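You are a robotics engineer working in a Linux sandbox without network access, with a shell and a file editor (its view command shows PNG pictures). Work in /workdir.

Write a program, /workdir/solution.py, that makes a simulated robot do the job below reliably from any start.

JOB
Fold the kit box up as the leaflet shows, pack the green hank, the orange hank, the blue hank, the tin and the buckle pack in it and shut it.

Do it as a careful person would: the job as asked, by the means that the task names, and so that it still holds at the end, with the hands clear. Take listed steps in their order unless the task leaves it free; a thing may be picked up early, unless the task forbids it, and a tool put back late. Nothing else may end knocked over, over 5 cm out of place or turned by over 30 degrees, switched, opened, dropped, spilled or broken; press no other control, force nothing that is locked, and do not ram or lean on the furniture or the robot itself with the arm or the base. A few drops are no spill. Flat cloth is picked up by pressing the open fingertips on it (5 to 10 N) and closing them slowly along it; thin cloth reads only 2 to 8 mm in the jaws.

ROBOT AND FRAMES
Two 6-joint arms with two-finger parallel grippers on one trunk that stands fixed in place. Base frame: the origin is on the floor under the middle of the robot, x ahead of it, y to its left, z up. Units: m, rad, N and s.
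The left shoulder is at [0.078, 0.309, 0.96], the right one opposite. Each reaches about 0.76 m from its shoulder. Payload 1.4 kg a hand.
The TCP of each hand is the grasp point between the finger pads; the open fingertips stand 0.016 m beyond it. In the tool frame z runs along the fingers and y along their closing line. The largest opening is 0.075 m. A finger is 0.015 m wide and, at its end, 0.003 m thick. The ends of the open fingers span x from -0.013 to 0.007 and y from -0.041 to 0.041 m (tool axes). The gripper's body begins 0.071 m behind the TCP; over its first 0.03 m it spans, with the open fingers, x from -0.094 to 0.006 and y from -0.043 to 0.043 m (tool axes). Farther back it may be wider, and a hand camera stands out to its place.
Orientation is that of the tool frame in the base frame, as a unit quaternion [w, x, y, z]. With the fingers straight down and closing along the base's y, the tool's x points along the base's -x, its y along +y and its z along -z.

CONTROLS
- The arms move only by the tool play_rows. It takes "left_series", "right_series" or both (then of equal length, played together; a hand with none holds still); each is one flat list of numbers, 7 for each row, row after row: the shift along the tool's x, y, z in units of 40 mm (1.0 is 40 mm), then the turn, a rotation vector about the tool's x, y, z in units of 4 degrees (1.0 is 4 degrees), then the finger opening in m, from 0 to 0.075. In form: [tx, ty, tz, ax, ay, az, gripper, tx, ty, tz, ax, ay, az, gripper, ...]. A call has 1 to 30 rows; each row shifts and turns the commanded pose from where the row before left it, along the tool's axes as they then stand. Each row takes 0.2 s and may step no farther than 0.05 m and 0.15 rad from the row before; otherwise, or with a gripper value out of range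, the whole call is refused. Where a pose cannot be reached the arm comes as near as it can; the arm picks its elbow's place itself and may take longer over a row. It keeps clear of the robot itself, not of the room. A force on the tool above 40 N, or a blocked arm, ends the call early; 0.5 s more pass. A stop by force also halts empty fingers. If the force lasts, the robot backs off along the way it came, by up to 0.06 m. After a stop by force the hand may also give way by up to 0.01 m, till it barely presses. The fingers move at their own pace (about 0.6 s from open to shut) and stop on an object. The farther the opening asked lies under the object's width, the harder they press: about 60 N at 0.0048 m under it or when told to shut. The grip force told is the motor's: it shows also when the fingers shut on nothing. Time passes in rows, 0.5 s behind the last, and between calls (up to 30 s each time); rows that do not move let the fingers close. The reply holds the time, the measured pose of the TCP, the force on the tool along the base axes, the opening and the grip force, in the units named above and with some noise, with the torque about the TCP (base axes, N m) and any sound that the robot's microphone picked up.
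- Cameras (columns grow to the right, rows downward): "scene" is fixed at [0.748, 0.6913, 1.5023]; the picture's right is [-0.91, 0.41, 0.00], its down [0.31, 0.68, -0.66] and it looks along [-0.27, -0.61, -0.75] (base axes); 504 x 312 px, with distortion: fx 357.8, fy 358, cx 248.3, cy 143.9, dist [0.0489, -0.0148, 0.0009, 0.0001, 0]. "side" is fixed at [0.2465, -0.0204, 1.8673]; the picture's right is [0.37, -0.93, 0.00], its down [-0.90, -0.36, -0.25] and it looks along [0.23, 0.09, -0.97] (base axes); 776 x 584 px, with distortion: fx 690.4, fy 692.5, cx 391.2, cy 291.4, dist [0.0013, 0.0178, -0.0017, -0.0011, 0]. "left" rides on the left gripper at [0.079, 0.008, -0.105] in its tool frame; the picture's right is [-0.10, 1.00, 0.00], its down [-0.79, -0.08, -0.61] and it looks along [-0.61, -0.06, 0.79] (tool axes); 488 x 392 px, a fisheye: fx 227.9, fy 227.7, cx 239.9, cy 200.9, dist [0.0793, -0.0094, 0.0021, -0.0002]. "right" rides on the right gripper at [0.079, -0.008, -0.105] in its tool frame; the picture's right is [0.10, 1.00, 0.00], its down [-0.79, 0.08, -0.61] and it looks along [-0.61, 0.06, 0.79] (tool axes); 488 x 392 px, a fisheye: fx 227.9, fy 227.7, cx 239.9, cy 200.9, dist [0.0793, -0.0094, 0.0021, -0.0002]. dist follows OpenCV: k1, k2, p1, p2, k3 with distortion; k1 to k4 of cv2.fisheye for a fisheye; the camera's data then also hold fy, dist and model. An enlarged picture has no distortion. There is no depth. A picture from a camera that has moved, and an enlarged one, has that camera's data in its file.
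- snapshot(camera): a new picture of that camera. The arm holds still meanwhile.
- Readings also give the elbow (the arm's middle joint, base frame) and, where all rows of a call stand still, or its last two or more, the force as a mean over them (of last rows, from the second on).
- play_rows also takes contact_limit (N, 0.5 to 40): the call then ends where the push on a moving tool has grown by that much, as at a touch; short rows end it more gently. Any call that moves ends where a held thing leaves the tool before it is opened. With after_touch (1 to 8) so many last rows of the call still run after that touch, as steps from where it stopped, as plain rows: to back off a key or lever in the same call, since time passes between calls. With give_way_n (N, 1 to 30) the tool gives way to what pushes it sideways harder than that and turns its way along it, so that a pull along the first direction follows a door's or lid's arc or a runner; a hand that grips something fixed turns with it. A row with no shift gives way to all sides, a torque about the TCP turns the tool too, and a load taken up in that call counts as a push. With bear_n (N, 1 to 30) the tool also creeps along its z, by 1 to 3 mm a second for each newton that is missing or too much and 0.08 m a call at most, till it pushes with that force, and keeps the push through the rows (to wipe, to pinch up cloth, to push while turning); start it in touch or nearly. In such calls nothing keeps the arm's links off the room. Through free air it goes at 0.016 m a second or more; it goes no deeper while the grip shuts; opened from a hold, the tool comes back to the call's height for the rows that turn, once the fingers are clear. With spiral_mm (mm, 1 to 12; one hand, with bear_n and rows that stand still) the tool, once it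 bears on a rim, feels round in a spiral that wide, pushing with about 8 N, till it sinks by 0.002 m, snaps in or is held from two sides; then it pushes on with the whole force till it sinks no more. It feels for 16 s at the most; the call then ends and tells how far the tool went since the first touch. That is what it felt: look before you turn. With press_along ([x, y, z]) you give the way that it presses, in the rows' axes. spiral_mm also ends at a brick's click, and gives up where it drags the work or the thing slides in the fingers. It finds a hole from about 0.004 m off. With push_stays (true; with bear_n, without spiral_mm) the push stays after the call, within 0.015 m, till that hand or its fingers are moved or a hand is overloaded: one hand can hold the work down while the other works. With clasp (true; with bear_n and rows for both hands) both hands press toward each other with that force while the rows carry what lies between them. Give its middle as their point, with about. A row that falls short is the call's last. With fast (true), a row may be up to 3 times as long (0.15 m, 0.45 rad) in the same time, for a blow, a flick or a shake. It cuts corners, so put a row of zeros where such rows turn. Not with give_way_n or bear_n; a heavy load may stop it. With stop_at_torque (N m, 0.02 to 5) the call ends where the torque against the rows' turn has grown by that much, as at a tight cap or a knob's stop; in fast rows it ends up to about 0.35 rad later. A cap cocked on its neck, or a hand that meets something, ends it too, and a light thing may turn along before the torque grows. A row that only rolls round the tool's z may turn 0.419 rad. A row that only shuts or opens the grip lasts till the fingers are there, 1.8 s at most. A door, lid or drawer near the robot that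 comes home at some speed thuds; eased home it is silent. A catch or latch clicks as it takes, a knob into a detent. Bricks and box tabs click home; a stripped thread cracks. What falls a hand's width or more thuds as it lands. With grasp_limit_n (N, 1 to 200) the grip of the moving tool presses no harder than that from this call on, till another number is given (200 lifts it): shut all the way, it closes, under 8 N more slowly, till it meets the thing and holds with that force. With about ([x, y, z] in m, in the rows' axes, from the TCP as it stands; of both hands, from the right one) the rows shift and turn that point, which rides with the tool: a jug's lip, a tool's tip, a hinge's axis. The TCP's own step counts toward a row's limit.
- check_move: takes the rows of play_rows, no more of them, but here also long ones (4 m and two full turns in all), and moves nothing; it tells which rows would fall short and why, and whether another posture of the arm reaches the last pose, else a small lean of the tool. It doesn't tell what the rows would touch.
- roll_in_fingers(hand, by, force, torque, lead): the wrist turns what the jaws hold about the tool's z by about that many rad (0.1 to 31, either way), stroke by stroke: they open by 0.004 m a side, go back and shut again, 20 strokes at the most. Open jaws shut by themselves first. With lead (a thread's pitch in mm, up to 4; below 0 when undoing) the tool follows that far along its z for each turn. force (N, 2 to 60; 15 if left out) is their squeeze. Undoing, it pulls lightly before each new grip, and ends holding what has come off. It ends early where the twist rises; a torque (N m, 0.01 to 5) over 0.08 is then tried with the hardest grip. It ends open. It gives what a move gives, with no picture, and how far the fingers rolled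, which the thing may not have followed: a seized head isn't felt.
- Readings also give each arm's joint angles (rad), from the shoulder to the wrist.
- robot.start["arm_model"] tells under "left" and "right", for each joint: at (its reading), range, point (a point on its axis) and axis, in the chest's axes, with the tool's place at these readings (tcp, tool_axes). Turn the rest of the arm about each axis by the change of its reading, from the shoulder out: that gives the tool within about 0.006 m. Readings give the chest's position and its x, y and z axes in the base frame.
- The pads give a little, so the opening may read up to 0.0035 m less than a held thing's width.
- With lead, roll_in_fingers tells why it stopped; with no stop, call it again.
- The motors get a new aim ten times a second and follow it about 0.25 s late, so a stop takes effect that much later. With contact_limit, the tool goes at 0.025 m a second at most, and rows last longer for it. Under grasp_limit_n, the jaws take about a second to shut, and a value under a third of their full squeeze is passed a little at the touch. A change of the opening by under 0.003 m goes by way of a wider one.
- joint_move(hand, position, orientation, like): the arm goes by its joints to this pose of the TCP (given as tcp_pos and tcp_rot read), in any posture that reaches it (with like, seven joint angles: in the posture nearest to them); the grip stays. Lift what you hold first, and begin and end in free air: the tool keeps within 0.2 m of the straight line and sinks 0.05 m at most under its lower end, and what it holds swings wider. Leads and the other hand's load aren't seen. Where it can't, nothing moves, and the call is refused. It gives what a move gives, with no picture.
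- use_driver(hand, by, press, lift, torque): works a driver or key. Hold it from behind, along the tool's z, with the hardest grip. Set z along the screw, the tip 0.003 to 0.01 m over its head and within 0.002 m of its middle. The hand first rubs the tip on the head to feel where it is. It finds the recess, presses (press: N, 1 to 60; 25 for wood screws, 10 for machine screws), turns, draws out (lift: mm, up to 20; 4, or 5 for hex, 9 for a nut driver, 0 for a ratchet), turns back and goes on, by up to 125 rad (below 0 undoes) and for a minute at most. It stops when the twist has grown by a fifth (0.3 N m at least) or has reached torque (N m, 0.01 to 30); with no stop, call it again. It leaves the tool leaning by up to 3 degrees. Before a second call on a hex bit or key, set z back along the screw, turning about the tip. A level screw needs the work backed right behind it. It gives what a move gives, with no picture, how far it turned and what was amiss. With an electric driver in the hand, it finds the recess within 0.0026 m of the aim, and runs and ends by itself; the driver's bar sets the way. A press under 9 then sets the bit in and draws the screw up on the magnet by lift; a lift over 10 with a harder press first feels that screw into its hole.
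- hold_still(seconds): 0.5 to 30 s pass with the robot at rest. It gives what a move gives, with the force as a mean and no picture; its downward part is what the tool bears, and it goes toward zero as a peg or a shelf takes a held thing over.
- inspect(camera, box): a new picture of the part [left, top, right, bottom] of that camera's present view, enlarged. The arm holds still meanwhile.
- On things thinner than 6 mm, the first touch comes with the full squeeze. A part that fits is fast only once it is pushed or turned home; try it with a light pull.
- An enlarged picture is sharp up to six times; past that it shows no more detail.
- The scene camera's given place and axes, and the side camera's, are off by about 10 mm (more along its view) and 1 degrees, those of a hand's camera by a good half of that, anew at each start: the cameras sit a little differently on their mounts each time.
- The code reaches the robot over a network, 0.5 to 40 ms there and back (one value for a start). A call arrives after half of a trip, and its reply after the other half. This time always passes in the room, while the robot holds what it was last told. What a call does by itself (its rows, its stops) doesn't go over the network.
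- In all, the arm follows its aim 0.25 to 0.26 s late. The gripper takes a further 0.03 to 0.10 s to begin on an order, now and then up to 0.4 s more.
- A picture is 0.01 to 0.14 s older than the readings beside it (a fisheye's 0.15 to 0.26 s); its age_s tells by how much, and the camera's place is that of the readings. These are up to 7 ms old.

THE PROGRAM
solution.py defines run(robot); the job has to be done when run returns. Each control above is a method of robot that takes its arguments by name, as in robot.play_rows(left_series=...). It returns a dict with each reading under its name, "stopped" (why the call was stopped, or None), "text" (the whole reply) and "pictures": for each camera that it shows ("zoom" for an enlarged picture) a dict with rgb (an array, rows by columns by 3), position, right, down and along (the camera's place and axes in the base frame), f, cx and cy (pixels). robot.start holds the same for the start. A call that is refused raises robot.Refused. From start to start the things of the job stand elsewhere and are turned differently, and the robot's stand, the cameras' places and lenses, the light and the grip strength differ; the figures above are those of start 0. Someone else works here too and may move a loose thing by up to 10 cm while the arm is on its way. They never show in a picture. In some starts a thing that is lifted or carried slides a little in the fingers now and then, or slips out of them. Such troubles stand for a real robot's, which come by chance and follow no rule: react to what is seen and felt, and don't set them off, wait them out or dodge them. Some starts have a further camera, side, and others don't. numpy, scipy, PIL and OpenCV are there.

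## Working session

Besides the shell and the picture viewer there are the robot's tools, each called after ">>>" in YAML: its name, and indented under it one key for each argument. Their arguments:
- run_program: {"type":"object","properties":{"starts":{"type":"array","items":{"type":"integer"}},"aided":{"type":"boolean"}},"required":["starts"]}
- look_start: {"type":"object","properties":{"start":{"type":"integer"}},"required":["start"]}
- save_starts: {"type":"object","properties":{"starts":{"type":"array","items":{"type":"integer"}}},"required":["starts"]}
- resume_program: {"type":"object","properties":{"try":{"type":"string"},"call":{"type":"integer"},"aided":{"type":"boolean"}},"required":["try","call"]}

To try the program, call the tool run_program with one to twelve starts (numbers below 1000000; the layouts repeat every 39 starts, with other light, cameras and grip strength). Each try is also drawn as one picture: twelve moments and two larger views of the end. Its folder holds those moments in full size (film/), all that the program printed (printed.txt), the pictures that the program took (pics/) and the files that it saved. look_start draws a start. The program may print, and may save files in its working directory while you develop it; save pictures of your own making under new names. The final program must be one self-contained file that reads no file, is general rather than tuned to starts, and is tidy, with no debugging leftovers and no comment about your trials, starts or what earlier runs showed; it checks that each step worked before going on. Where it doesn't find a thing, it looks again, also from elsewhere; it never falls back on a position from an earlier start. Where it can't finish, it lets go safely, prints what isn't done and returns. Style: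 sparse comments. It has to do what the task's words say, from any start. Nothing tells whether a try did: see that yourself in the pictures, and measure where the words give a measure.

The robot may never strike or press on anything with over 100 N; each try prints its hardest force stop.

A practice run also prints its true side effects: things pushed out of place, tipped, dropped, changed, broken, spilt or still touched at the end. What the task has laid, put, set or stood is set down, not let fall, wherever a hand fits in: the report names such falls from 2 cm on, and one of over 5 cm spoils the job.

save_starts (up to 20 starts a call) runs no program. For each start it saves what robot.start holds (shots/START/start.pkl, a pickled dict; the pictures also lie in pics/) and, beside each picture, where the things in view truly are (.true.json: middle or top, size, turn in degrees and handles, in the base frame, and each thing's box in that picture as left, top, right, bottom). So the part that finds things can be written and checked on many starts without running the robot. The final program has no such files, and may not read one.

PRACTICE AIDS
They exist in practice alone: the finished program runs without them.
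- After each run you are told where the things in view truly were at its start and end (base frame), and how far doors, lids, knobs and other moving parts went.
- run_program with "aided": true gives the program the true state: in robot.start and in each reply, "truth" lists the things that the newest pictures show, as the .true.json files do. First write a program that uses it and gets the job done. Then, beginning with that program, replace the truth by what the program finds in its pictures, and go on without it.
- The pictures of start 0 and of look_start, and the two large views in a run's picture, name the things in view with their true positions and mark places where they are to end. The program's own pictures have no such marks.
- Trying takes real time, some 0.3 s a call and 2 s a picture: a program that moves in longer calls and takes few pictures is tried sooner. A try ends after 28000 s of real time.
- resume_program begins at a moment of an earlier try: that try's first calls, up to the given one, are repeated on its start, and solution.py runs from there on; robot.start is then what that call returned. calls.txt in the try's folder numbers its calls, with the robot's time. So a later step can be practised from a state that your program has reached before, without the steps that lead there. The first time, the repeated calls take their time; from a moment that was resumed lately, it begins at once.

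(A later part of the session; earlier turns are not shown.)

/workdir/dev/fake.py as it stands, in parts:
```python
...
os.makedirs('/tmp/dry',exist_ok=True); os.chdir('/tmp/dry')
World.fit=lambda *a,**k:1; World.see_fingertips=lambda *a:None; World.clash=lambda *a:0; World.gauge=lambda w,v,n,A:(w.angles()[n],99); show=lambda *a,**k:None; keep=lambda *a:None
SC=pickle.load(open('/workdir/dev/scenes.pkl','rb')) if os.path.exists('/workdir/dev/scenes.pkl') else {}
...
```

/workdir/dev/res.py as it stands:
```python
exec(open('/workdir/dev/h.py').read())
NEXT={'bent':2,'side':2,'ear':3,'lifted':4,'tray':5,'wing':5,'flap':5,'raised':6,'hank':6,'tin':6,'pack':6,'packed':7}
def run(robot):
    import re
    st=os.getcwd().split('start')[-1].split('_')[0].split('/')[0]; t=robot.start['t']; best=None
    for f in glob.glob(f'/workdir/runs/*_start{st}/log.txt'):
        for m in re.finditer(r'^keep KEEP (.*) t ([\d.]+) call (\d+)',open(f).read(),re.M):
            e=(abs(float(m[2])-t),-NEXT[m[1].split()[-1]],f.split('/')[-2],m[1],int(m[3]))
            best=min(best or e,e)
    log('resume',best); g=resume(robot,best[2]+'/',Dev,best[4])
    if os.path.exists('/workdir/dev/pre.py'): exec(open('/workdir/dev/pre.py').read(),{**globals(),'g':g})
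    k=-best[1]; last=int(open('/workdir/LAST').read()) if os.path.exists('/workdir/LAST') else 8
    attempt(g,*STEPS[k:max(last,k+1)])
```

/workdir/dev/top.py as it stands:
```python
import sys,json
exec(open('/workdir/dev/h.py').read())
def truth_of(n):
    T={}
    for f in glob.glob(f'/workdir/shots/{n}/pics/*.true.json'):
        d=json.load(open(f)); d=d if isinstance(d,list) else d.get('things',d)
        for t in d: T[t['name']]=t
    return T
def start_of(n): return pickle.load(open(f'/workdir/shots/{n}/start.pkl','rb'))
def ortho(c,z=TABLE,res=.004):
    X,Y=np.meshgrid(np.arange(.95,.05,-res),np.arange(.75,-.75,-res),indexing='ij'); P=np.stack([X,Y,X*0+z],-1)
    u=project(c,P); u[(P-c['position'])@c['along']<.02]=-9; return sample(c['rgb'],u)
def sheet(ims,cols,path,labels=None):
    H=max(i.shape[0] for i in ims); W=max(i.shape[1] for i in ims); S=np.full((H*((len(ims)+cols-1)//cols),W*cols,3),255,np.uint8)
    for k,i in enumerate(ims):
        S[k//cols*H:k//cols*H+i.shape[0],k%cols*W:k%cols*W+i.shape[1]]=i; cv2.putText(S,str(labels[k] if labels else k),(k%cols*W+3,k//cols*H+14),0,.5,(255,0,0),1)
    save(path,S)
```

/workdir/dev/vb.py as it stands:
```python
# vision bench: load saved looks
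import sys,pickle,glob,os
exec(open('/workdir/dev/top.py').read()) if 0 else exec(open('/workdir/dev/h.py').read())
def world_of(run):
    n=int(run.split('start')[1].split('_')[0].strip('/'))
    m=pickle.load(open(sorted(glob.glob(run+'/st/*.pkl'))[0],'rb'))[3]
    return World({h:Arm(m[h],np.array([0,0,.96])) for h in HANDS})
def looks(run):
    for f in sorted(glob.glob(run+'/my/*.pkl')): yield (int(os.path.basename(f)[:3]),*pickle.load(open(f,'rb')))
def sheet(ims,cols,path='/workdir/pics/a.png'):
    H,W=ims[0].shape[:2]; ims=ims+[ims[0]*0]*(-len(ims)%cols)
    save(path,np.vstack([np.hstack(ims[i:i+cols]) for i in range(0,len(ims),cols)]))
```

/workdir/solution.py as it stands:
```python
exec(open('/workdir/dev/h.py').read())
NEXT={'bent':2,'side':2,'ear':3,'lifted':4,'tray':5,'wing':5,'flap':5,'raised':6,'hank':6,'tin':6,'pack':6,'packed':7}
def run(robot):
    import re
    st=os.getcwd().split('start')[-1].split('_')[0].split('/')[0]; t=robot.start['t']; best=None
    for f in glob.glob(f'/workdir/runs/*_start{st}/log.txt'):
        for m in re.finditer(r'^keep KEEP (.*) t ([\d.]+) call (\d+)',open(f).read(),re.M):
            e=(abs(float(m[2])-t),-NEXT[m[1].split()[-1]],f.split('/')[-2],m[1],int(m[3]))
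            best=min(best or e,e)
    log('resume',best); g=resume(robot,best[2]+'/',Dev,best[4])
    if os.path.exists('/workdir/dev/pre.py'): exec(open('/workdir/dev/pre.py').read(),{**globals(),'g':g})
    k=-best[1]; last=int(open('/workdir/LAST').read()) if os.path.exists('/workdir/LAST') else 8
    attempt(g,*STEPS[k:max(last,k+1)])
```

```bash
cd /workdir; sed -i 's/World.clash=lambda \*a:0/World.overlap=lambda *a:(0,1)/' dev/fake.py; cat dev/fake.py | cut -c1-250
```

```text
# dry run of the whole job on a layout, with perfect perception
import sys,os
exec(open('/workdir/dev/top.py').read()); exec(open('/workdir/dev/mock.py').read())
os.makedirs('/tmp/dry',exist_ok=True); os.chdir('/tmp/dry')
World.fit=lambda *a,**k:1; World.see_fingertips=lambda *a:None; World.overlap=lambda *a:(0,1); World.gauge=lambda w,v,n,A:(w.angles()[n],99); show=lambda *a,**k:None; keep=lambda *a:None
SC=pickle.load(open('/workdir/dev/scenes.pkl','rb')) if os.path.exists('/workdir/dev/scenes.pkl') else {}
class Fake(Dev):
    shut_at=.0085
    def seen(s,*a): pass
    def record(s,*a): pass
    def opening(s,h): return max(s.reply[h+'_width'],s.shut_at)
    def trace(s,tag,h,*a):
        if a and isinstance(a[0],Stroke): k=a[0]; log('  stroke',h,k.name,'flip',k.flip,'lean',k.lean,'tilt',k.tilt,'along',k.along)
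        if tag.startswith('KEEP'): log(tag,'%.0f'%s.reply['t'])
        if tag[:5]=='press': s.clicked=True
    def wall_angle(s,*a): return super().wall_angle(*a)+7
    def locate_box(s,*a):
        if s.home is None: b=s.T['kit box']; s.world.put([*b['centre'][:2],rad(b['yaw'])],0,0)
        return True
    def fetch(s,name):
        s.cur=name; s.shut_at=THINGS[name][1]; super().fetch(name)
    def set_down(s,hand,key):
        super().set_down(hand,key); s.T[s.cur]={'centre':key.p+key.R[:,2]*TIP,'yaw':deg(np.arctan2(key.R[1,1],key.R[0,1]))+90}
def fake(n,jitter=0):
    global find_table,find_leaflet,find_thing
    m=Mock(n); g=Fake(Count(m,0)); m.g=g; g.T=T=truth_of(n)
    find_table=lambda *a:SC[n][0]; find_leaflet=lambda *a:Place(*SC[n][1])
    find_thing=lambda c,k,*a:Place(1,np.array(T[k]['centre'][:2]),T[k]['yaw'])
    return g
```

>>> resume_program:
  try: "092_start1"
  call: 396
  aided: true

```text
start 1: the program crashed; ended at 718 s after 0 calls; force stops 0; side effects: none; picture: runs/093_start1/film.png
truly, at the start (base frame, m): kit box middle [0.514, 0.044, 0.741], turned 19.0 degrees; green hank middle [0.577, -0.301, 0.75], turned -21.0 degrees; kit box inside top [0.514, 0.045, 0.743], turned 19.0 degrees; orange hank middle [0.432, -0.267, 0.75], turned 51.0 degrees; blue hank middle [0.351, 0.372, 0.75], turned -178.0 degrees; tin middle [0.638, -0.233, 0.749], turned -93.0 degrees; buckle pack middle [0.565, 0.406, 0.749], turned -170.0 degrees; kit box left lid wing middle [0.332, 0.207, 0.741], turned to 0.0 degrees (shut 90.0, open 0.0); kit box left back ear middle [0.358, 0.103, 0.741], turned to 0.0 degrees (shut 90.0, open 0.0); kit box left front ear middle [0.429, -0.1, 0.741], turned to -0.0 degrees (shut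 90.0, open 0.0); kit box left side middle [0.393, 0.001, 0.741], turned to 0.0 degrees (shut 90.0, open 0.0); kit box lid middle [0.444, 0.243, 0.741], turned to 0.0 degrees (shut 90.0, open 0.0); kit box back wall middle [0.478, 0.146, 0.741], turned to -0.0 degrees (shut 90.0, open 0.0); kit box lid flap middle [0.411, 0.336, 0.741], turned to 0.0 degrees (shut 90.0, open 0.0); kit box front wall middle [0.55, -0.058, 0.741], turned to -0.0 degrees (shut 90.0, open 0.0); kit box wall top middle [0.56, -0.087, 0.741], turned to -0.0 degrees (shut 90.0, open 0.0)
truly, at the end (base frame, m): kit box middle [0.437, -0.089, 0.741], turned -1.0 degrees; green hank middle [0.365, -0.09, 0.753], turned 90.0 degrees; kit box inside top [0.437, -0.087, 0.743], turned -1.0 degrees; orange hank middle [0.404, -0.084, 0.753], turned 92.0 degrees; blue hank middle [0.441, -0.082, 0.753], turned 80.0 degrees; tin middle [0.492, -0.108, 0.752], turned -46.0 degrees; buckle pack middle [0.495, -0.058, 0.752], turned 178.0 degrees; kit box wall top middle [0.435, -0.167, 0.795], turned to 86.6 degrees (shut 90.0, open 0.0); kit box inner wall middle [0.436, -0.164, 0.769], turned to 92.7 degrees (shut 90.0, open 0.0); kit box front wall middle [0.435, -0.171, 0.768], turned to 89.5 degrees (shut 90.0, open 0.0); kit box right side middle [0.539, -0.091, 0.768], turned to 89.0 degrees (shut 90.0, open 0.0); kit box right back ear middle [0.511, -0.014, 0.769], turned to 94.3 degrees (shut 90.0, open 0.0); kit box left back ear middle [0.366, -0.011, 0.768], turned to 94.0 degrees (shut 90.0, open 0.0); kit box right front ear middle [0.508, -0.169, 0.769], turned to 89.6 degrees (shut 90.0, open 0.0); kit box left side middle [0.335, -0.087, 0.768], turned to 89.0 degrees (shut 90.0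, open 0.0); kit box left front ear middle [0.363, -0.166, 0.769], turned to 89.6 degrees (shut 90.0, open 0.0)
truly, parts that move: kit box left lid wing turns from 90 (shut) to 0 (open) degrees: 0 at the start, 0 to 172 on the way, 90.4 at the end; kit box left back ear turns from 90 (shut) to 0 (open) degrees: 0 at the start, -71.7 to 172 on the way, 94 at the end; kit box left front ear turns from 90 (shut) to 0 (open) degrees: -0 at the start, -71.8 to 172 on the way, 89.6 at the end; kit box left side turns from 90 (shut) to 0 (open) degrees: 0 at the start, 0 to 159 on the way, 89 at the end; kit box lid turns from 90 (shut) to 0 (open) degrees: 0 at the start, -5.7 to 0.8 on the way, -1.6 at the end; kit box back wall turns from 90 (shut) to 0 (open) degrees: -0 at the start, -1.1 to 19.5 on the way, 19.4 at the end; kit box lid flap turns from 90 (shut) to 0 (open) degrees: 0 at the start, 0 to 98.8 on the way, 56 at the end; kit box front wall turns from 90 (shut) to 0 (open) degrees: -0 at the start, -2 to 91 on the way, 89.5 at the end
Traceback (most recent call last):
  File "solution.py", line 8, in run
    e=(abs(float(m[2])-t),-NEXT[m[1].split()[-1]],f.split('/')[-2],m[1],int(m[3]))
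                           ~~~~^^^^^^^^^^^^^^^^^^
KeyError: 'placed'
```

```bash
cd /workdir; sed -i "s/-NEXT\[m\[1\].split()\[-1\]\]/-NEXT.get(m[1].split()[-1],0)/" dev/res.py; cp dev/res.py solution.py; grep -n NEXT solution.py
```

```text
2:NEXT={'bent':2,'side':2,'ear':3,'lifted':4,'tray':5,'wing':5,'flap':5,'raised':6,'hank':6,'tin':6,'pack':6,'packed':7}
8:            e=(abs(float(m[2])-t),-NEXT.get(m[1].split()[-1],0),f.split('/')[-2],m[1],int(m[3]))
```

>>> resume_program:
  try: "092_start1"
  call: 396
  aided: true

```text
start 1: the program ran to its end; ended at 773 s after 30 calls; force stops 0; side effects: none; picture: runs/094_start1/film.png
truly, at the start (base frame, m): kit box middle [0.514, 0.044, 0.741], turned 19.0 degrees; green hank middle [0.577, -0.301, 0.75], turned -21.0 degrees; kit box inside top [0.514, 0.045, 0.743], turned 19.0 degrees; orange hank middle [0.432, -0.267, 0.75], turned 51.0 degrees; blue hank middle [0.351, 0.372, 0.75], turned -178.0 degrees; tin middle [0.638, -0.233, 0.749], turned -93.0 degrees; buckle pack middle [0.565, 0.406, 0.749], turned -170.0 degrees; kit box left lid wing middle [0.332, 0.207, 0.741], turned to 0.0 degrees (shut 90.0, open 0.0); kit box left back ear middle [0.358, 0.103, 0.741], turned to 0.0 degrees (shut 90.0, open 0.0); kit box left front ear middle [0.429, -0.1, 0.741], turned to -0.0 degrees (shut 90.0, open 0.0); kit box left side middle [0.393, 0.001, 0.741], turned to 0.0 degrees (shut 90.0, open 0.0); kit box lid middle [0.444, 0.243, 0.741], turned to 0.0 degrees (shut 90.0, open 0.0); kit box back wall middle [0.478, 0.146, 0.741], turned to -0.0 degrees (shut 90.0, open 0.0); kit box lid flap middle [0.411, 0.336, 0.741], turned to 0.0 degrees (shut 90.0, open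 0.0); kit box front wall middle [0.55, -0.058, 0.741], turned to -0.0 degrees (shut 90.0, open 0.0); kit box wall top middle [0.56, -0.087, 0.741], turned to -0.0 degrees (shut 90.0, open 0.0)
truly, at the end (base frame, m): kit box middle [0.41, -0.04, 0.741], turned -2.0 degrees; green hank middle [0.339, -0.042, 0.753], turned 90.0 degrees; kit box inside top [0.41, -0.039, 0.743], turned -2.0 degrees; orange hank middle [0.378, -0.035, 0.753], turned 91.0 degrees; blue hank middle [0.416, -0.034, 0.753], turned 80.0 degrees; tin middle [0.467, -0.061, 0.752], turned -46.0 degrees; buckle pack middle [0.469, -0.009, 0.752], turned 177.0 degrees; kit box wall top middle [0.408, -0.119, 0.795], turned to 86.1 degrees (shut 90.0, open 0.0); kit box left front ear middle [0.336, -0.117, 0.768], turned to 89.6 degrees (shut 90.0, open 0.0); kit box front wall middle [0.408, -0.122, 0.768], turned to 89.5 degrees (shut 90.0, open 0.0); kit box inner wall middle [0.408, -0.115, 0.769], turned to 93.7 degrees (shut 90.0, open 0.0); kit box lid flap middle [0.408, -0.111, 0.766], turned to 84.5 degrees (shut 90.0, open 0.0); kit box left back ear middle [0.34, 0.04, 0.768], turned to 89.8 degrees (shut 90.0, open 0.0); kit box back wall middle [0.413, 0.042, 0.768], turned to 87.8 degrees (shut 90.0, open 0.0); kit box left side middle [0.309, -0.037, 0.768], turned to 89.7 degrees (shut 90.0, open 0.0); kit box lid middle [0.41, -0.033, 0.791], turned to 94.7 degrees (shut 90.0, open 0.0)
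truly, parts that move: kit box left lid wing turns from 90 (shut) to 0 (open) degrees: 0 at the start, 0 to 90.4 on the way, 90.4 at the end; kit box left back ear turns from 90 (shut) to 0 (open) degrees: 0 at the start, 0 to 94 on the way, 89.8 at the end; kit box left front ear turns from 90 (shut) to 0 (open) degrees: -0 at the start, -0 to 90.4 on the way, 89.6 at the end; kit box left side turns from 90 (shut) to 0 (open) degrees: 0 at the start, 0 to 89.7 on the way, 89.7 at the end; kit box lid turns from 90 (shut) to 0 (open) degrees: 0 at the start, -1.5 to 94.7 on the way, 94.7 at the end; kit box back wall turns from 90 (shut) to 0 (open) degrees: -0 at the start, -0 to 90.6 on the way, 87.8 at the end; kit box lid flap turns from 90 (shut) to 0 (open) degrees: 0 at the start, 0 to 98.5 on the way, 84.5 at the end; kit box front wall turns from 90 (shut) to 0 (open) degrees: -0 at the start, -0 to 90.5 on the way, 89.5 at the end
```

```bash
cd /workdir; python3 dev/cl.py 094_start1/ 724 | cut -c1-300; ls runs/094_start1/my; cat dev/last.py
```

```text
/workdir/runs/094_start1/
726 slid L tip -127 38 30 miss 1 2 3 F 4 -6 -1 w 2.4 g 37 {Ls=89 Lbe=94 Lfe=90 I=93 T=86 F=90 B=20 Rbe=94 Lw=90} @41,-0.053,-2,0
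 look 2 left 0.96 {Rs=89} [409 -45 -1]
728 placed L tip -100 5 87 miss -0 -1 1 F -0 -0 -2 w 40.2 g 0 {} @41,-0.053,-2,0
lid right 0.14 0 0.47 0
 look 3 left 0.95 {T=84} [410 -48 -1]
738 hold L tip -3 341 107 miss 1 2 1 F 0 0 1 w 0.0 g 43 R tip -2 -80 52 miss 2 0 5 F -1 -3 19 w 0.2 g 42 {flap=56 Rs=89 lid=-2} @41,-0.053,-2,0
744 pushed L tip -0 20 111 miss 0 5 -4 F 2 0 3 w 0.0 g 43 R tip -2 -80 52 miss 2 0 5 F 0 -3 18 w 0.2 g 42 {lid=47 Rw=101 B=91} @41,-0.053,-2,0
747 lower 151 L tip -0 18 90 miss 0 6 -4 F 1 -1 4 w 0.0 g 43 R tip -0 -142 103 miss 0 2 2 F 1 1 -2 w 0.2 g 41 {lid=60} @41,-0.053,-2,0
 look 5 right 0.83 {B=90 lid=61 flap=53} [410 -48 -1]
749 touch L tip -0 19 89 miss 0 6 -4 F 0 0 3 w 0.0 g 44 R tip 1 -85 119 miss -1 -1 -1 F -0 -0 3 w 0.2 g 41 {} @41,-0.053,-2,0
751 in L tip 0 14 89 miss -0 10 -5 F -2 3 2 w 0.0 g 44 R tip -2 -64 93 miss 2 -2 4 F -1 -4 2 w 0.2 g 41 {flap=98 lid=65 B=88} @41,-0.054,-2,0
753 down L tip -1 12 74 miss 1 7 -2 F 1 2 4 w 0.0 g 44 R tip 0 -56 68 miss -0 -10 -5 F 1 -3 2 w 0.2 g 41 {lid=81 flap=93} @41,-0.041,-2,0
755 tucked 183 L tip -3 13 51 miss 3 4 10 F 3 -1 6 w 0.0 g 43 R tip -0 -66 65 miss 0 -4 -2 F 1 -0 2 w 0.2 g 41 {lid=94 flap=86} @41,-0.04,-2,0
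758 pressed 185.1 L tip -1 16 49 miss 1 1 6 F 3 -3 12 w 0.0 g 43 R tip 0 -140 105 miss -0 0 -0 F 2 1 -2 w 0.2 g 42 {flap=84 Lbe=90} @41,-0.04,-2,0
decide [(2.65), (2.36), (2.53)]
 look 6 right 0.78 {lid=88 flap=89 Lw=89 Rw=89} [409 -33 -1]
767 done L tip -80 354 215 miss 2 -1 -1 F 2 1 1 w 0.0 g 43 R tip 11 -105 151 miss 1 1 3 F -2 -2 -1 w 75.0 g 0 {} @41,-0.04,-2,0
ALL DONE
773 end L tip -80 354 215 miss 2 -2 -0 F 2 -0 1 w 0.0 g 43 R tip -74 -288 214 miss 2 1 1 F 6 -1 3 w 75.0 g 0 {} @41,-0.04,-2,0
001.pkl
001.png
002.pkl
002.png
003.pkl
003.png
004.pkl
004.png
005.pkl
005.png
006.pkl
006.png
007.png
import sys,glob,os; sys.path.insert(0,'/workdir/dev')
from base import *
a=sys.argv[1:]; d=sorted(glob.glob('/workdir/runs/'+os.environ.get('R','')+'*'))[-1]; print(d)
if os.path.exists(d+'/log.txt') and not os.environ.get('Q'): print(open(d+'/log.txt').read()[-7000:])
f=sorted(glob.glob(d+'/my/*.png'))
if a: f=eval('f[%s]'%a[0])
if os.path.exists('/workdir/pics/a.png'): os.remove('/workdir/pics/a.png')
if f: sheet([cv2.imread(x)[...,::-1] for x in f],int(a[1]) if len(a)>1 else 4,'/workdir/pics/a.png',float(a[2]) if len(a)>2 else 1)
```

>>> resume_program:
  try: "092_start6"
  call: 457
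  aided: true

```text
start 6: the program ran to its end; ended at 898 s after 24 calls; force stops 5, the hardest at 40 N; side effects: none; picture: runs/095_start6/film.png
truly, at the start (base frame, m): kit box middle [0.299, 0.002, 0.741], turned 163.0 degrees; green hank middle [0.329, -0.424, 0.75], turned -4.0 degrees; kit box inside top [0.299, 0.0, 0.743], turned 163.0 degrees; orange hank middle [0.521, -0.23, 0.75], turned 163.0 degrees; blue hank middle [0.322, 0.381, 0.75], turned 47.0 degrees; tin middle [0.344, -0.364, 0.749], turned -163.0 degrees; buckle pack middle [0.428, 0.278, 0.749], turned 98.0 degrees; kit box lid middle [0.238, -0.201, 0.741], turned to -0.0 degrees (shut 90.0, open 0.0); kit box back wall middle [0.268, -0.102, 0.741], turned to -0.0 degrees (shut 90.0, open 0.0); kit box front wall middle [0.33, 0.105, 0.741], turned to -0.0 degrees (shut 90.0, open 0.0); kit box left lid wing middle [0.35, -0.238, 0.741], turned to 0.0 degrees (shut 90.0, open 0.0); kit box wall top middle [0.339, 0.134, 0.741], turned to -0.0 degrees (shut 90.0, open 0.0); kit box right side middle [0.176, 0.039, 0.741], turned to -0.0 degrees (shut 90.0, open 0.0); kit box right front ear middle [0.208, 0.141, 0.741], turned to -0.0 degrees (shut 90.0, open 0.0); kit box left back ear middle [0.391, -0.138, 0.741], turned to 0.0 degrees (shut 90.0, open 0.0); kit box lid flap middle [0.21, -0.295, 0.741], turned to 0.0 degrees (shut 90.0, open 0.0)
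truly, at the end (base frame, m): kit box middle [0.39, 0.026, 0.741], turned 173.0 degrees; green hank middle [0.412, 0.023, 0.753], turned 85.0 degrees; kit box inside top [0.39, 0.024, 0.743], turned 173.0 degrees; orange hank middle [0.38, 0.025, 0.753], turned -101.0 degrees; blue hank middle [0.454, 0.02, 0.753], turned -97.0 degrees; tin middle [0.335, 0.077, 0.752], turned -50.0 degrees; buckle pack middle [0.324, 0.003, 0.752], turned 83.0 degrees; kit box wall top middle [0.4, 0.104, 0.795], turned to 87.9 degrees (shut 90.0, open 0.0); kit box right front ear middle [0.328, 0.113, 0.768], turned to 89.6 degrees (shut 90.0, open 0.0); kit box front wall middle [0.4, 0.107, 0.768], turned to 89.5 degrees (shut 90.0, open 0.0); kit box inner wall middle [0.399, 0.1, 0.769], turned to 91.4 degrees (shut 90.0, open 0.0); kit box lid flap middle [0.399, 0.095, 0.766], turned to 85.3 degrees (shut 90.0, open 0.0); cord end fuser plug middle [0.23, 0.553, 0.83], turned 180.0 degrees; kit box back wall middle [0.379, -0.056, 0.768], turned to 87.8 degrees (shut 90.0, open 0.0); kit box right side middle [0.289, 0.038, 0.768], turned to 89.7 degrees (shut 90.0, open 0.0); kit box right lid wing middle [0.293, 0.033, 0.771], turned to 90.2 degrees (shut 90.0, open 0.0)
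truly, parts that move: kit box lid turns from 90 (shut) to 0 (open) degrees: -0 at the start, -7.8 to 94.4 on the way, 94.4 at the end; kit box back wall turns from 90 (shut) to 0 (open) degrees: -0 at the start, -0.7 to 90.5 on the way, 87.8 at the end; kit box front wall turns from 90 (shut) to 0 (open) degrees: -0 at the start, -0.6 to 90.9 on the way, 89.5 at the end; kit box left lid wing turns from 90 (shut) to 0 (open) degrees: 0 at the start, 0 to 172 on the way, 99.8 at the end; kit box wall top turns from 90 (shut) to 0 (open) degrees: -0 at the start, -7.3 to 98.9 on the way, 87.9 at the end; kit box right side turns from 90 (shut) to 0 (open) degrees: -0 at the start, -0 to 155.9 on the way, 89.7 at the end; kit box right front ear turns from 90 (shut) to 0 (open) degrees: -0 at the start, -60.2 to 172 on the way, 89.6 at the end; kit box left back ear turns from 90 (shut) to 0 (open) degrees: 0 at the start, -73.2 to 172 on the way, 89.5 at the end
```

```bash
cd /workdir; python3 dev/cl.py 095_start6/ | cut -c1-300; Q=1 R=094 python3 dev/last.py '4:7' 3 1
```

```text
/workdir/runs/095_start6/
resume (0.6000000000000227, -7, '092_start6', 'packed', 457)
from /workdir/runs/092_start6//st/857.8.pkl 858.4
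lid left 0.15 0 0.42 0
 look 1 right 0.80 {F=89 T=74 I=73 B=17 flap=56 Ls=91 Lfe=86 Lbe=99 Lw=101 Rs=91 Rfe=85 Rbe=115 Rw=101} [386 48 174]
866 hold L tip 2 -80 52 miss -2 0 5 F 0 -3 17 w 0.0 g 46 R tip -4 348 100 miss 1 -1 3 F 4 -1 1 w 0.1 g 40 {T=88 F=90 I=91 flap=55 Rfe=90 Lfe=90 Rs=89 Ls=90 lid=-2} @392,0.037,172,0
872 pushed L tip 2 -80 52 miss -2 -0 5 F -1 -2 17 w 0.0 g 46 R tip -1 19 112 miss 1 7 -5 F -1 -0 4 w 0.1 g 41 {lid=48 Lw=101 Rw=90} @392,0.037,172,0
875 lower 151 L tip -3 -143 106 miss 3 3 -1 F -2 -1 -2 w 0.0 g 46 R tip -1 18 90 miss 1 7 -5 F -1 -0 3 w 0.1 g 41 {lid=61 B=90 Lbe=94} @392,0.037,172,0
 look 3 left 0.84 {B=92 lid=60 flap=53} [387 49 174]
877 touch L tip -2 -86 120 miss 2 1 -1 F 5 -0 1 w 0.0 g 46 R tip -2 19 87 miss 2 6 -2 F 6 4 4 w 0.1 g 40 {lid=63} @392,0.037,172,0
879 in L tip 1 -65 95 miss -1 -0 2 F -4 -4 1 w 0.0 g 46 R tip -0 16 87 miss 0 8 -3 F 4 4 0 w 0.1 g 41 {flap=96 lid=66} @392,0.037,172,0
881 down L tip 1 -58 67 miss -1 -8 -4 F 1 -3 1 w 0.0 g 46 R tip 0 13 74 miss -0 6 -2 F 2 4 3 w 0.1 g 41 {lid=81 flap=93 B=87} @39,0.026,173,0
883 tucked 182 L tip 2 -67 65 miss -2 -3 -2 F -1 0 2 w 0.0 g 46 R tip 0 13 53 miss -0 4 9 F -0 -0 4 w 0.1 g 40 {lid=94 flap=85} @39,0.026,173,0
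886 pressed 183.2 L tip -2 -141 107 miss 2 1 -2 F 1 2 -2 w 0.0 g 46 R tip -1 16 51 miss 1 1 4 F 0 -0 11 w 0.1 g 41 {Lbe=90} @39,0.026,173,0
decide [(2.64), (2.66), (2.66)]
 look 4 left 0.91 {B=90 lid=102 flap=62} [384 38 174]
895 done L tip -15 -100 154 miss 1 -3 -0 F 5 -2 -1 w 74.7 g 0 R tip 12 362 214 miss 2 -1 1 F -2 -2 0 w 0.1 g 40 {} @39,0.026,173,0
ALL DONE
898 end L tip 78 -279 215 miss -0 3 -1 F -4 -0 1 w 74.7 g 0 R tip 12 362 213 miss 2 -1 1 F -3 -0 2 w 0.1 g 40 {} @39,0.026,173,0
/workdir/runs/094_start1
```

View /workdir/pics/a.png

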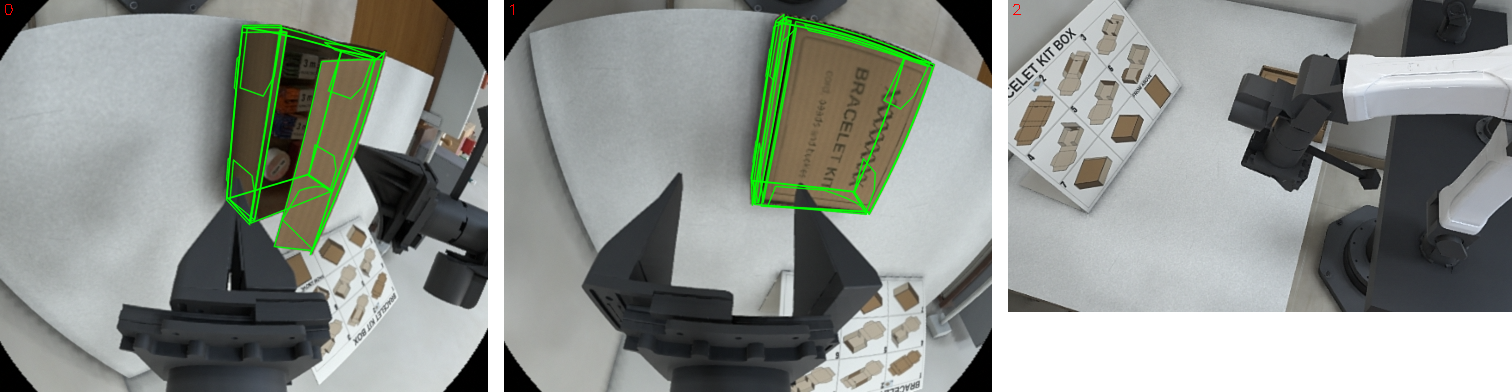

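```bash
cd /workdir; python3 dev/cl.py 092_start17/ 629 815 '^keep|grip|carried' | cut -c1-200; cat dev/off.py; ls runs/092_start17/my | tail -70 | head -3; grep -n "look" runs/092_start17/log.txt | sed -n '75,100p' | cut -c1-40
```

```text
/workdir/runs/092_start17/
629 KEEP raised L tip -95 205 148 miss 0 -0 -1 F -0 -0 -2 w 40.3 g 0 R tip -6 -22 2 miss 6 1 1 F -0 -1 21 w 0.1 g 11 {} @415,-0.094,3,0
pack green hank right 1.96 (0, 1, 15, 0, 0, -12) 0.13 ((-66, 0), 90, 1, np.int64(15), 0)
spot green hank 0.92 [ 0.245 -0.465] 57
 look 116 right 0.99 {Lfe=84 Rfe=84} [406 -94 3]
652 down R tip -67 1 13 miss 1 -1 -9 F -1 -2 10 w 30.4 g 19 {} @415,-0.094,3,0
654 KEEP green hank L tip -51 417 217 miss 0 -0 -2 F 2 -1 -1 w 40.3 g 0 R tip -66 -3 113 miss -0 3 1 F -0 -1 -3 w 39.0 g 0 {} @412,-0.093,3,0
pack orange hank right 0.19 (0, 1, 0, 0, 0, 0) 0.14 ((-26, 0), 90, 1, np.int64(0), 0)
spot orange hank 0.96 [ 0.471 -0.387] 57
671 down R tip -28 0 2 miss 2 -0 2 F 0 -0 5 w 27.5 g 22 {} @412,-0.093,3,0
674 KEEP orange hank L tip -45 416 218 miss -1 -0 -3 F 0 0 -2 w 40.3 g 0 R tip -27 -2 113 miss 1 2 1 F -1 -0 -2 w 39.3 g 0 {} @413,-0.093,3,0
pack blue hank left 3.71 (0, 1, -15, 0, -30, -12) 2.68 ((14, 0), 278, 1, np.int64(-15), 0)
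spot blue hank 0.8 [0.281 0.383] 3
pack blue hank left 6.48 (0, 1, -15, 0, 30, 24) 2.74 ((14, 0), 278, 1, np.int64(-15), 0)
spot blue hank 1.01 [0.279 0.383] 3
 look 120 left 0.99 {T=85} [403 -93 3]
700 down L tip 15 -4 20 miss -1 4 -16 F 3 -6 10 w 29.8 g 18 {} @413,-0.093,3,0
703 KEEP blue hank L tip 13 1 116 miss 1 -1 -2 F -6 7 -1 w 38.9 g 0 R tip -81 -225 214 miss -0 3 0 F 2 -0 0 w 39.3 g 0 {} @413,-0.093,3,0
pack tin right 0.11 (0, 1, 0, 0, 0, 0) 0.21 ((60, -32), 90, 1, np.int64(0), 0)
spot tin 0.69 [ 0.391 -0.417] 0
721 down R tip 59 -32 2 miss 1 0 2 F 3 3 6 w 40.0 g 19 {} @413,-0.093,3,0
724 KEEP tin L tip -45 419 218 miss -1 -3 -4 F 2 -0 1 w 38.9 g 0 R tip 61 -34 112 miss -1 2 2 F 0 -0 -2 w 51.9 g 0 {} @414,-0.094,3,0
pack buckle pack left 2.68 (0, 1, 15, 0, -15, 12) 2.35 ((60, 29), 70, 1, np.int64(15), 0)
spot buckle pack 1.01 [0.249 0.419] 15
742 down L tip 62 23 25 miss -2 6 -21 F 0 -0 10 w 37.8 g 20 {} @418,-0.094,2,1
745 KEEP buckle pack L tip 59 26 116 miss 1 3 -2 F 3 -3 -0 w 46.6 g 0 R tip -83 -221 215 miss 0 -0 -0 F 2 1 1 w 51.9 g 0 {} @423,-0.093,0,0
 look 126 left 0.99 {lid=15} [414 -93 0]
spot green hank 1.05 [ 0.34 -0.095] 90
in tray green hank [-74. -2. 13.] [14.135 46.54 ]
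spot orange hank 0.95 [ 0.384 -0.097] 93
in tray orange hank [-30. -4. 13.] [16.282 47.135]
spot blue hank 1.01 [ 0.422 -0.095] 87
in tray blue hank [ 8. -2. 13.] [16.547 47.202]
spot buckle pack 0.87 [ 0.47 -0.079] 165
in tray buckle pack [56. 14. 12.] [29.804 24.175]
spot tin 0.42 [ 0.288 -0.163] 0
spot green hank 0.9 [ 0.34 -0.095] 90
in tray green hank [-74. -2. 13.] [14.13 46.539]
spot orange hank 0.94 [ 0.384 -0.097] 90
in tray orange hank [-30. -4. 13.] [14.13 46.539]
spot blue hank 1.02 [ 0.42 -0.095] 87
in tray blue hank [ 6. -2. 13.] [16.542 47.201]
spot buckle pack 0.88 [ 0.472 -0.071] 78
in tray buckle pack [58. 22. 12.] [23.073 29.208]
spot tin 0.41 [ 0.288 -0.165] 0
spot tin 0.85 [ 0.471 -0.123] 0
pack tin right 1.1 (120, 1, 0, 0, 0, -12) 0.15 ((60, -32), 90, 1, np.int64(0), 0)
spot tin 0.95 [ 0.469 -0.123] 0
 look 129 right 0.83 {T=92 I=97} [414 -93 0]
775 down R tip 60 -34 14 miss 1 2 -10 F 2 2 10 w 40.0 g 20 {} @423,-0.093,0,0
778 KEEP tin L tip -79 414 215 miss 0 -0 -1 F 3 1 1 w 74.7 g 0 R tip 60 -34 113 miss -0 2 1 F -1 1 -2 w 51.9 g 0 {} @423,-0.093,0,0
spot green hank 0.77 [ 0.339 -0.094] 90
in tray green hank [-76. -0. 13.] [14.003 46.501]
spot orange hank 0.92 [ 0.385 -0.098] 93
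in tray orange hank [-30. -4. 13.] [16.417 47.17 ]
spot blue hank 1.05 [ 0.421 -0.096] 87
in tray blue hank [ 6. -2. 13.] [16.411 47.168]
spot buckle pack 0.93 [ 0.473 -0.072] 75
in tray buckle pack [58. 22. 12.] [24.115 29.772]
spot tin 0.43 [ 0.473 -0.136] 0
spot green hank 0.93 [ 0.339 -0.095] 90
in tray green hank [-76. -2. 13.] [14.201 46.56 ]
spot orange hank 0.98 [ 0.385 -0.097] 90
in tray orange hank [-30. -4. 13.] [14.201 46.56 ]
spot blue hank 1.03 [ 0.421 -0.095] 87
in tray blue hank [ 6. -2. 13.] [16.612 47.219]
spot buckle pack 0.87 [ 0.473 -0.071] 75
in tray buckle pack [58. 22. 12.] [24.204 29.819]
spot tin 0.51 [ 0.477 -0.133] 0
spot tin 0.82 [ 0.471 -0.127] 0
pack tin right 0.33 (120, 1, 0, 0, 0, 0) 0.15 ((60, -32), 90, 1, np.int64(0), 0)
spot tin 0.93 [ 0.471 -0.127] 0
808 down R tip 58 -32 3 miss 2 -0 1 F -4 -0 5 w 39.9 g 19 {} @423,-0.093,0,0
811 KEEP tin L tip -80 412 214 miss 1 1 0 F 3 -0 1 w 74.7 g 0 R tip 59 -33 112 miss 1 1 2 F -1 -0 -2 w 51.8 g 0 {} @426,-0.093,0,0
spot green hank 0.78 [ 0.342 -0.095] 90
in tray green hank [-76. -2. 13.] [14.25 46.575]
spot orange hank 0.97 [ 0.388 -0.097] 90
in tray orange hank [-30. -4. 13.] [14.25 46.575]
spot blue hank 1.06 [ 0.422 -0.095] 84
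in tray blue hank [ 4. -2. 13.] [18.542 47.659]
spot buckle pack 0.95 [ 0.472 -0.071] 69
in tray buckle pack [54. 22. 12.] [26.026 30.683]
spot tin 0.46 [ 0.328 -0.207] 0
spot green hank 0.79 [ 0.344 -0.095] 90
in tray green hank [-74. -2. 13.] [14.141 46.542]
spot orange hank 0.97 [ 0.388 -0.097] 90
in tray orange hank [-30. -4. 13.] [14.141 46.542]
spot blue hank 1.0 [ 0.424 -0.095] 87
in tray blue hank [ 6. -2. 13.] [16.276 47.134]
spot buckle pack 0.91 [ 0.474 -0.071] 69
in tray buckle pack [56. 22. 12.] [26.068 30.701]
spot tin 0.44 [0.304 0.025] 0
spot tin 0.85 [ 0.473 -0.125] 0
pack tin right 1.44 (60, 1, -15, 0, 0, -12) 0.16 ((60, -32), 90, 1, np.int64(-15), 0)
spot tin 0.93 [ 0.473 -0.127] 0
# offline: a Job from a checkpoint, for planning checks.  g=load('090_start36',404)
exec(open('/workdir/dev/vb.py').read()); exec(open('/workdir/dev/mock.py').read())
def load(run,t,cls=Job):
    n=int(run.split('start')[1])%39
    f=min(glob.glob(f'/workdir/runs/{run}/st/*.pkl'),key=lambda x:abs(float(os.path.basename(x)[:-4])-t))
    d,x,P,mod=pickle.load(open(f,'rb')); m=Mock(n); m.start['arm_model']=mod
    g=cls(Count(m,0)); g.__dict__.update(d); g.world.x,g.world.P=x,P; m.g=g
    for h in HANDS: m.pose[h]=g.arms[h].fk(g.sent(h))
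    return g
136.png
137.pkl
137.png
217:  look 84 left 1.00 {'front wall': 9
219:  look 85 right 0.98 {'front wall': 
220:  look 86 left 0.95 {'front wall': 9
223:  look 87 left 1.00 {'front wall': 9
227:  look 89 left 0.99 {'front wall': 9
230:  look 90 left 1.00 {'front wall': 9
232:  look 91 left 1.00 {'front wall': 9
235:  look 92 left 1.00 {'front wall': 9
240:  look 93 right 0.97 {'front wall': 
241:  look 94 right 0.94 {'front wall': 
242:  look 95 right 0.97 {'front wall': 
243:  look 96 left 0.98 {'front wall': 8
246:  look 97 left 1.00 {'front wall': 8
250:  look 99 left 0.96 {'front wall': 9
253:  look 100 left 0.99 {'front wall': 
255:  look 101 left 0.90 {'front wall': 
258:  look 102 left 0.99 {'front wall': 
260:  look 103 right 0.99 {'front wall':
261:  look 104 left 0.99 {'front wall': 
264:  look 105 left 0.99 {'front wall': 
268:  look 107 right 0.80 {'front wall':
269:  look 108 left 0.98 {'front wall': 
272:  look 109 left 0.85 {'front wall': 
273:  look 110 left 0.75 {'front wall': 
279:  look 111 left 0.85 {'front wall': 
280:  look 112 right 0.86 {'front wall':
```

```bash
cd /workdir; Q=1 R=092_start17 python3 dev/last.py '115:130' 4 0.9
```

```text
/workdir/runs/092_start17
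```

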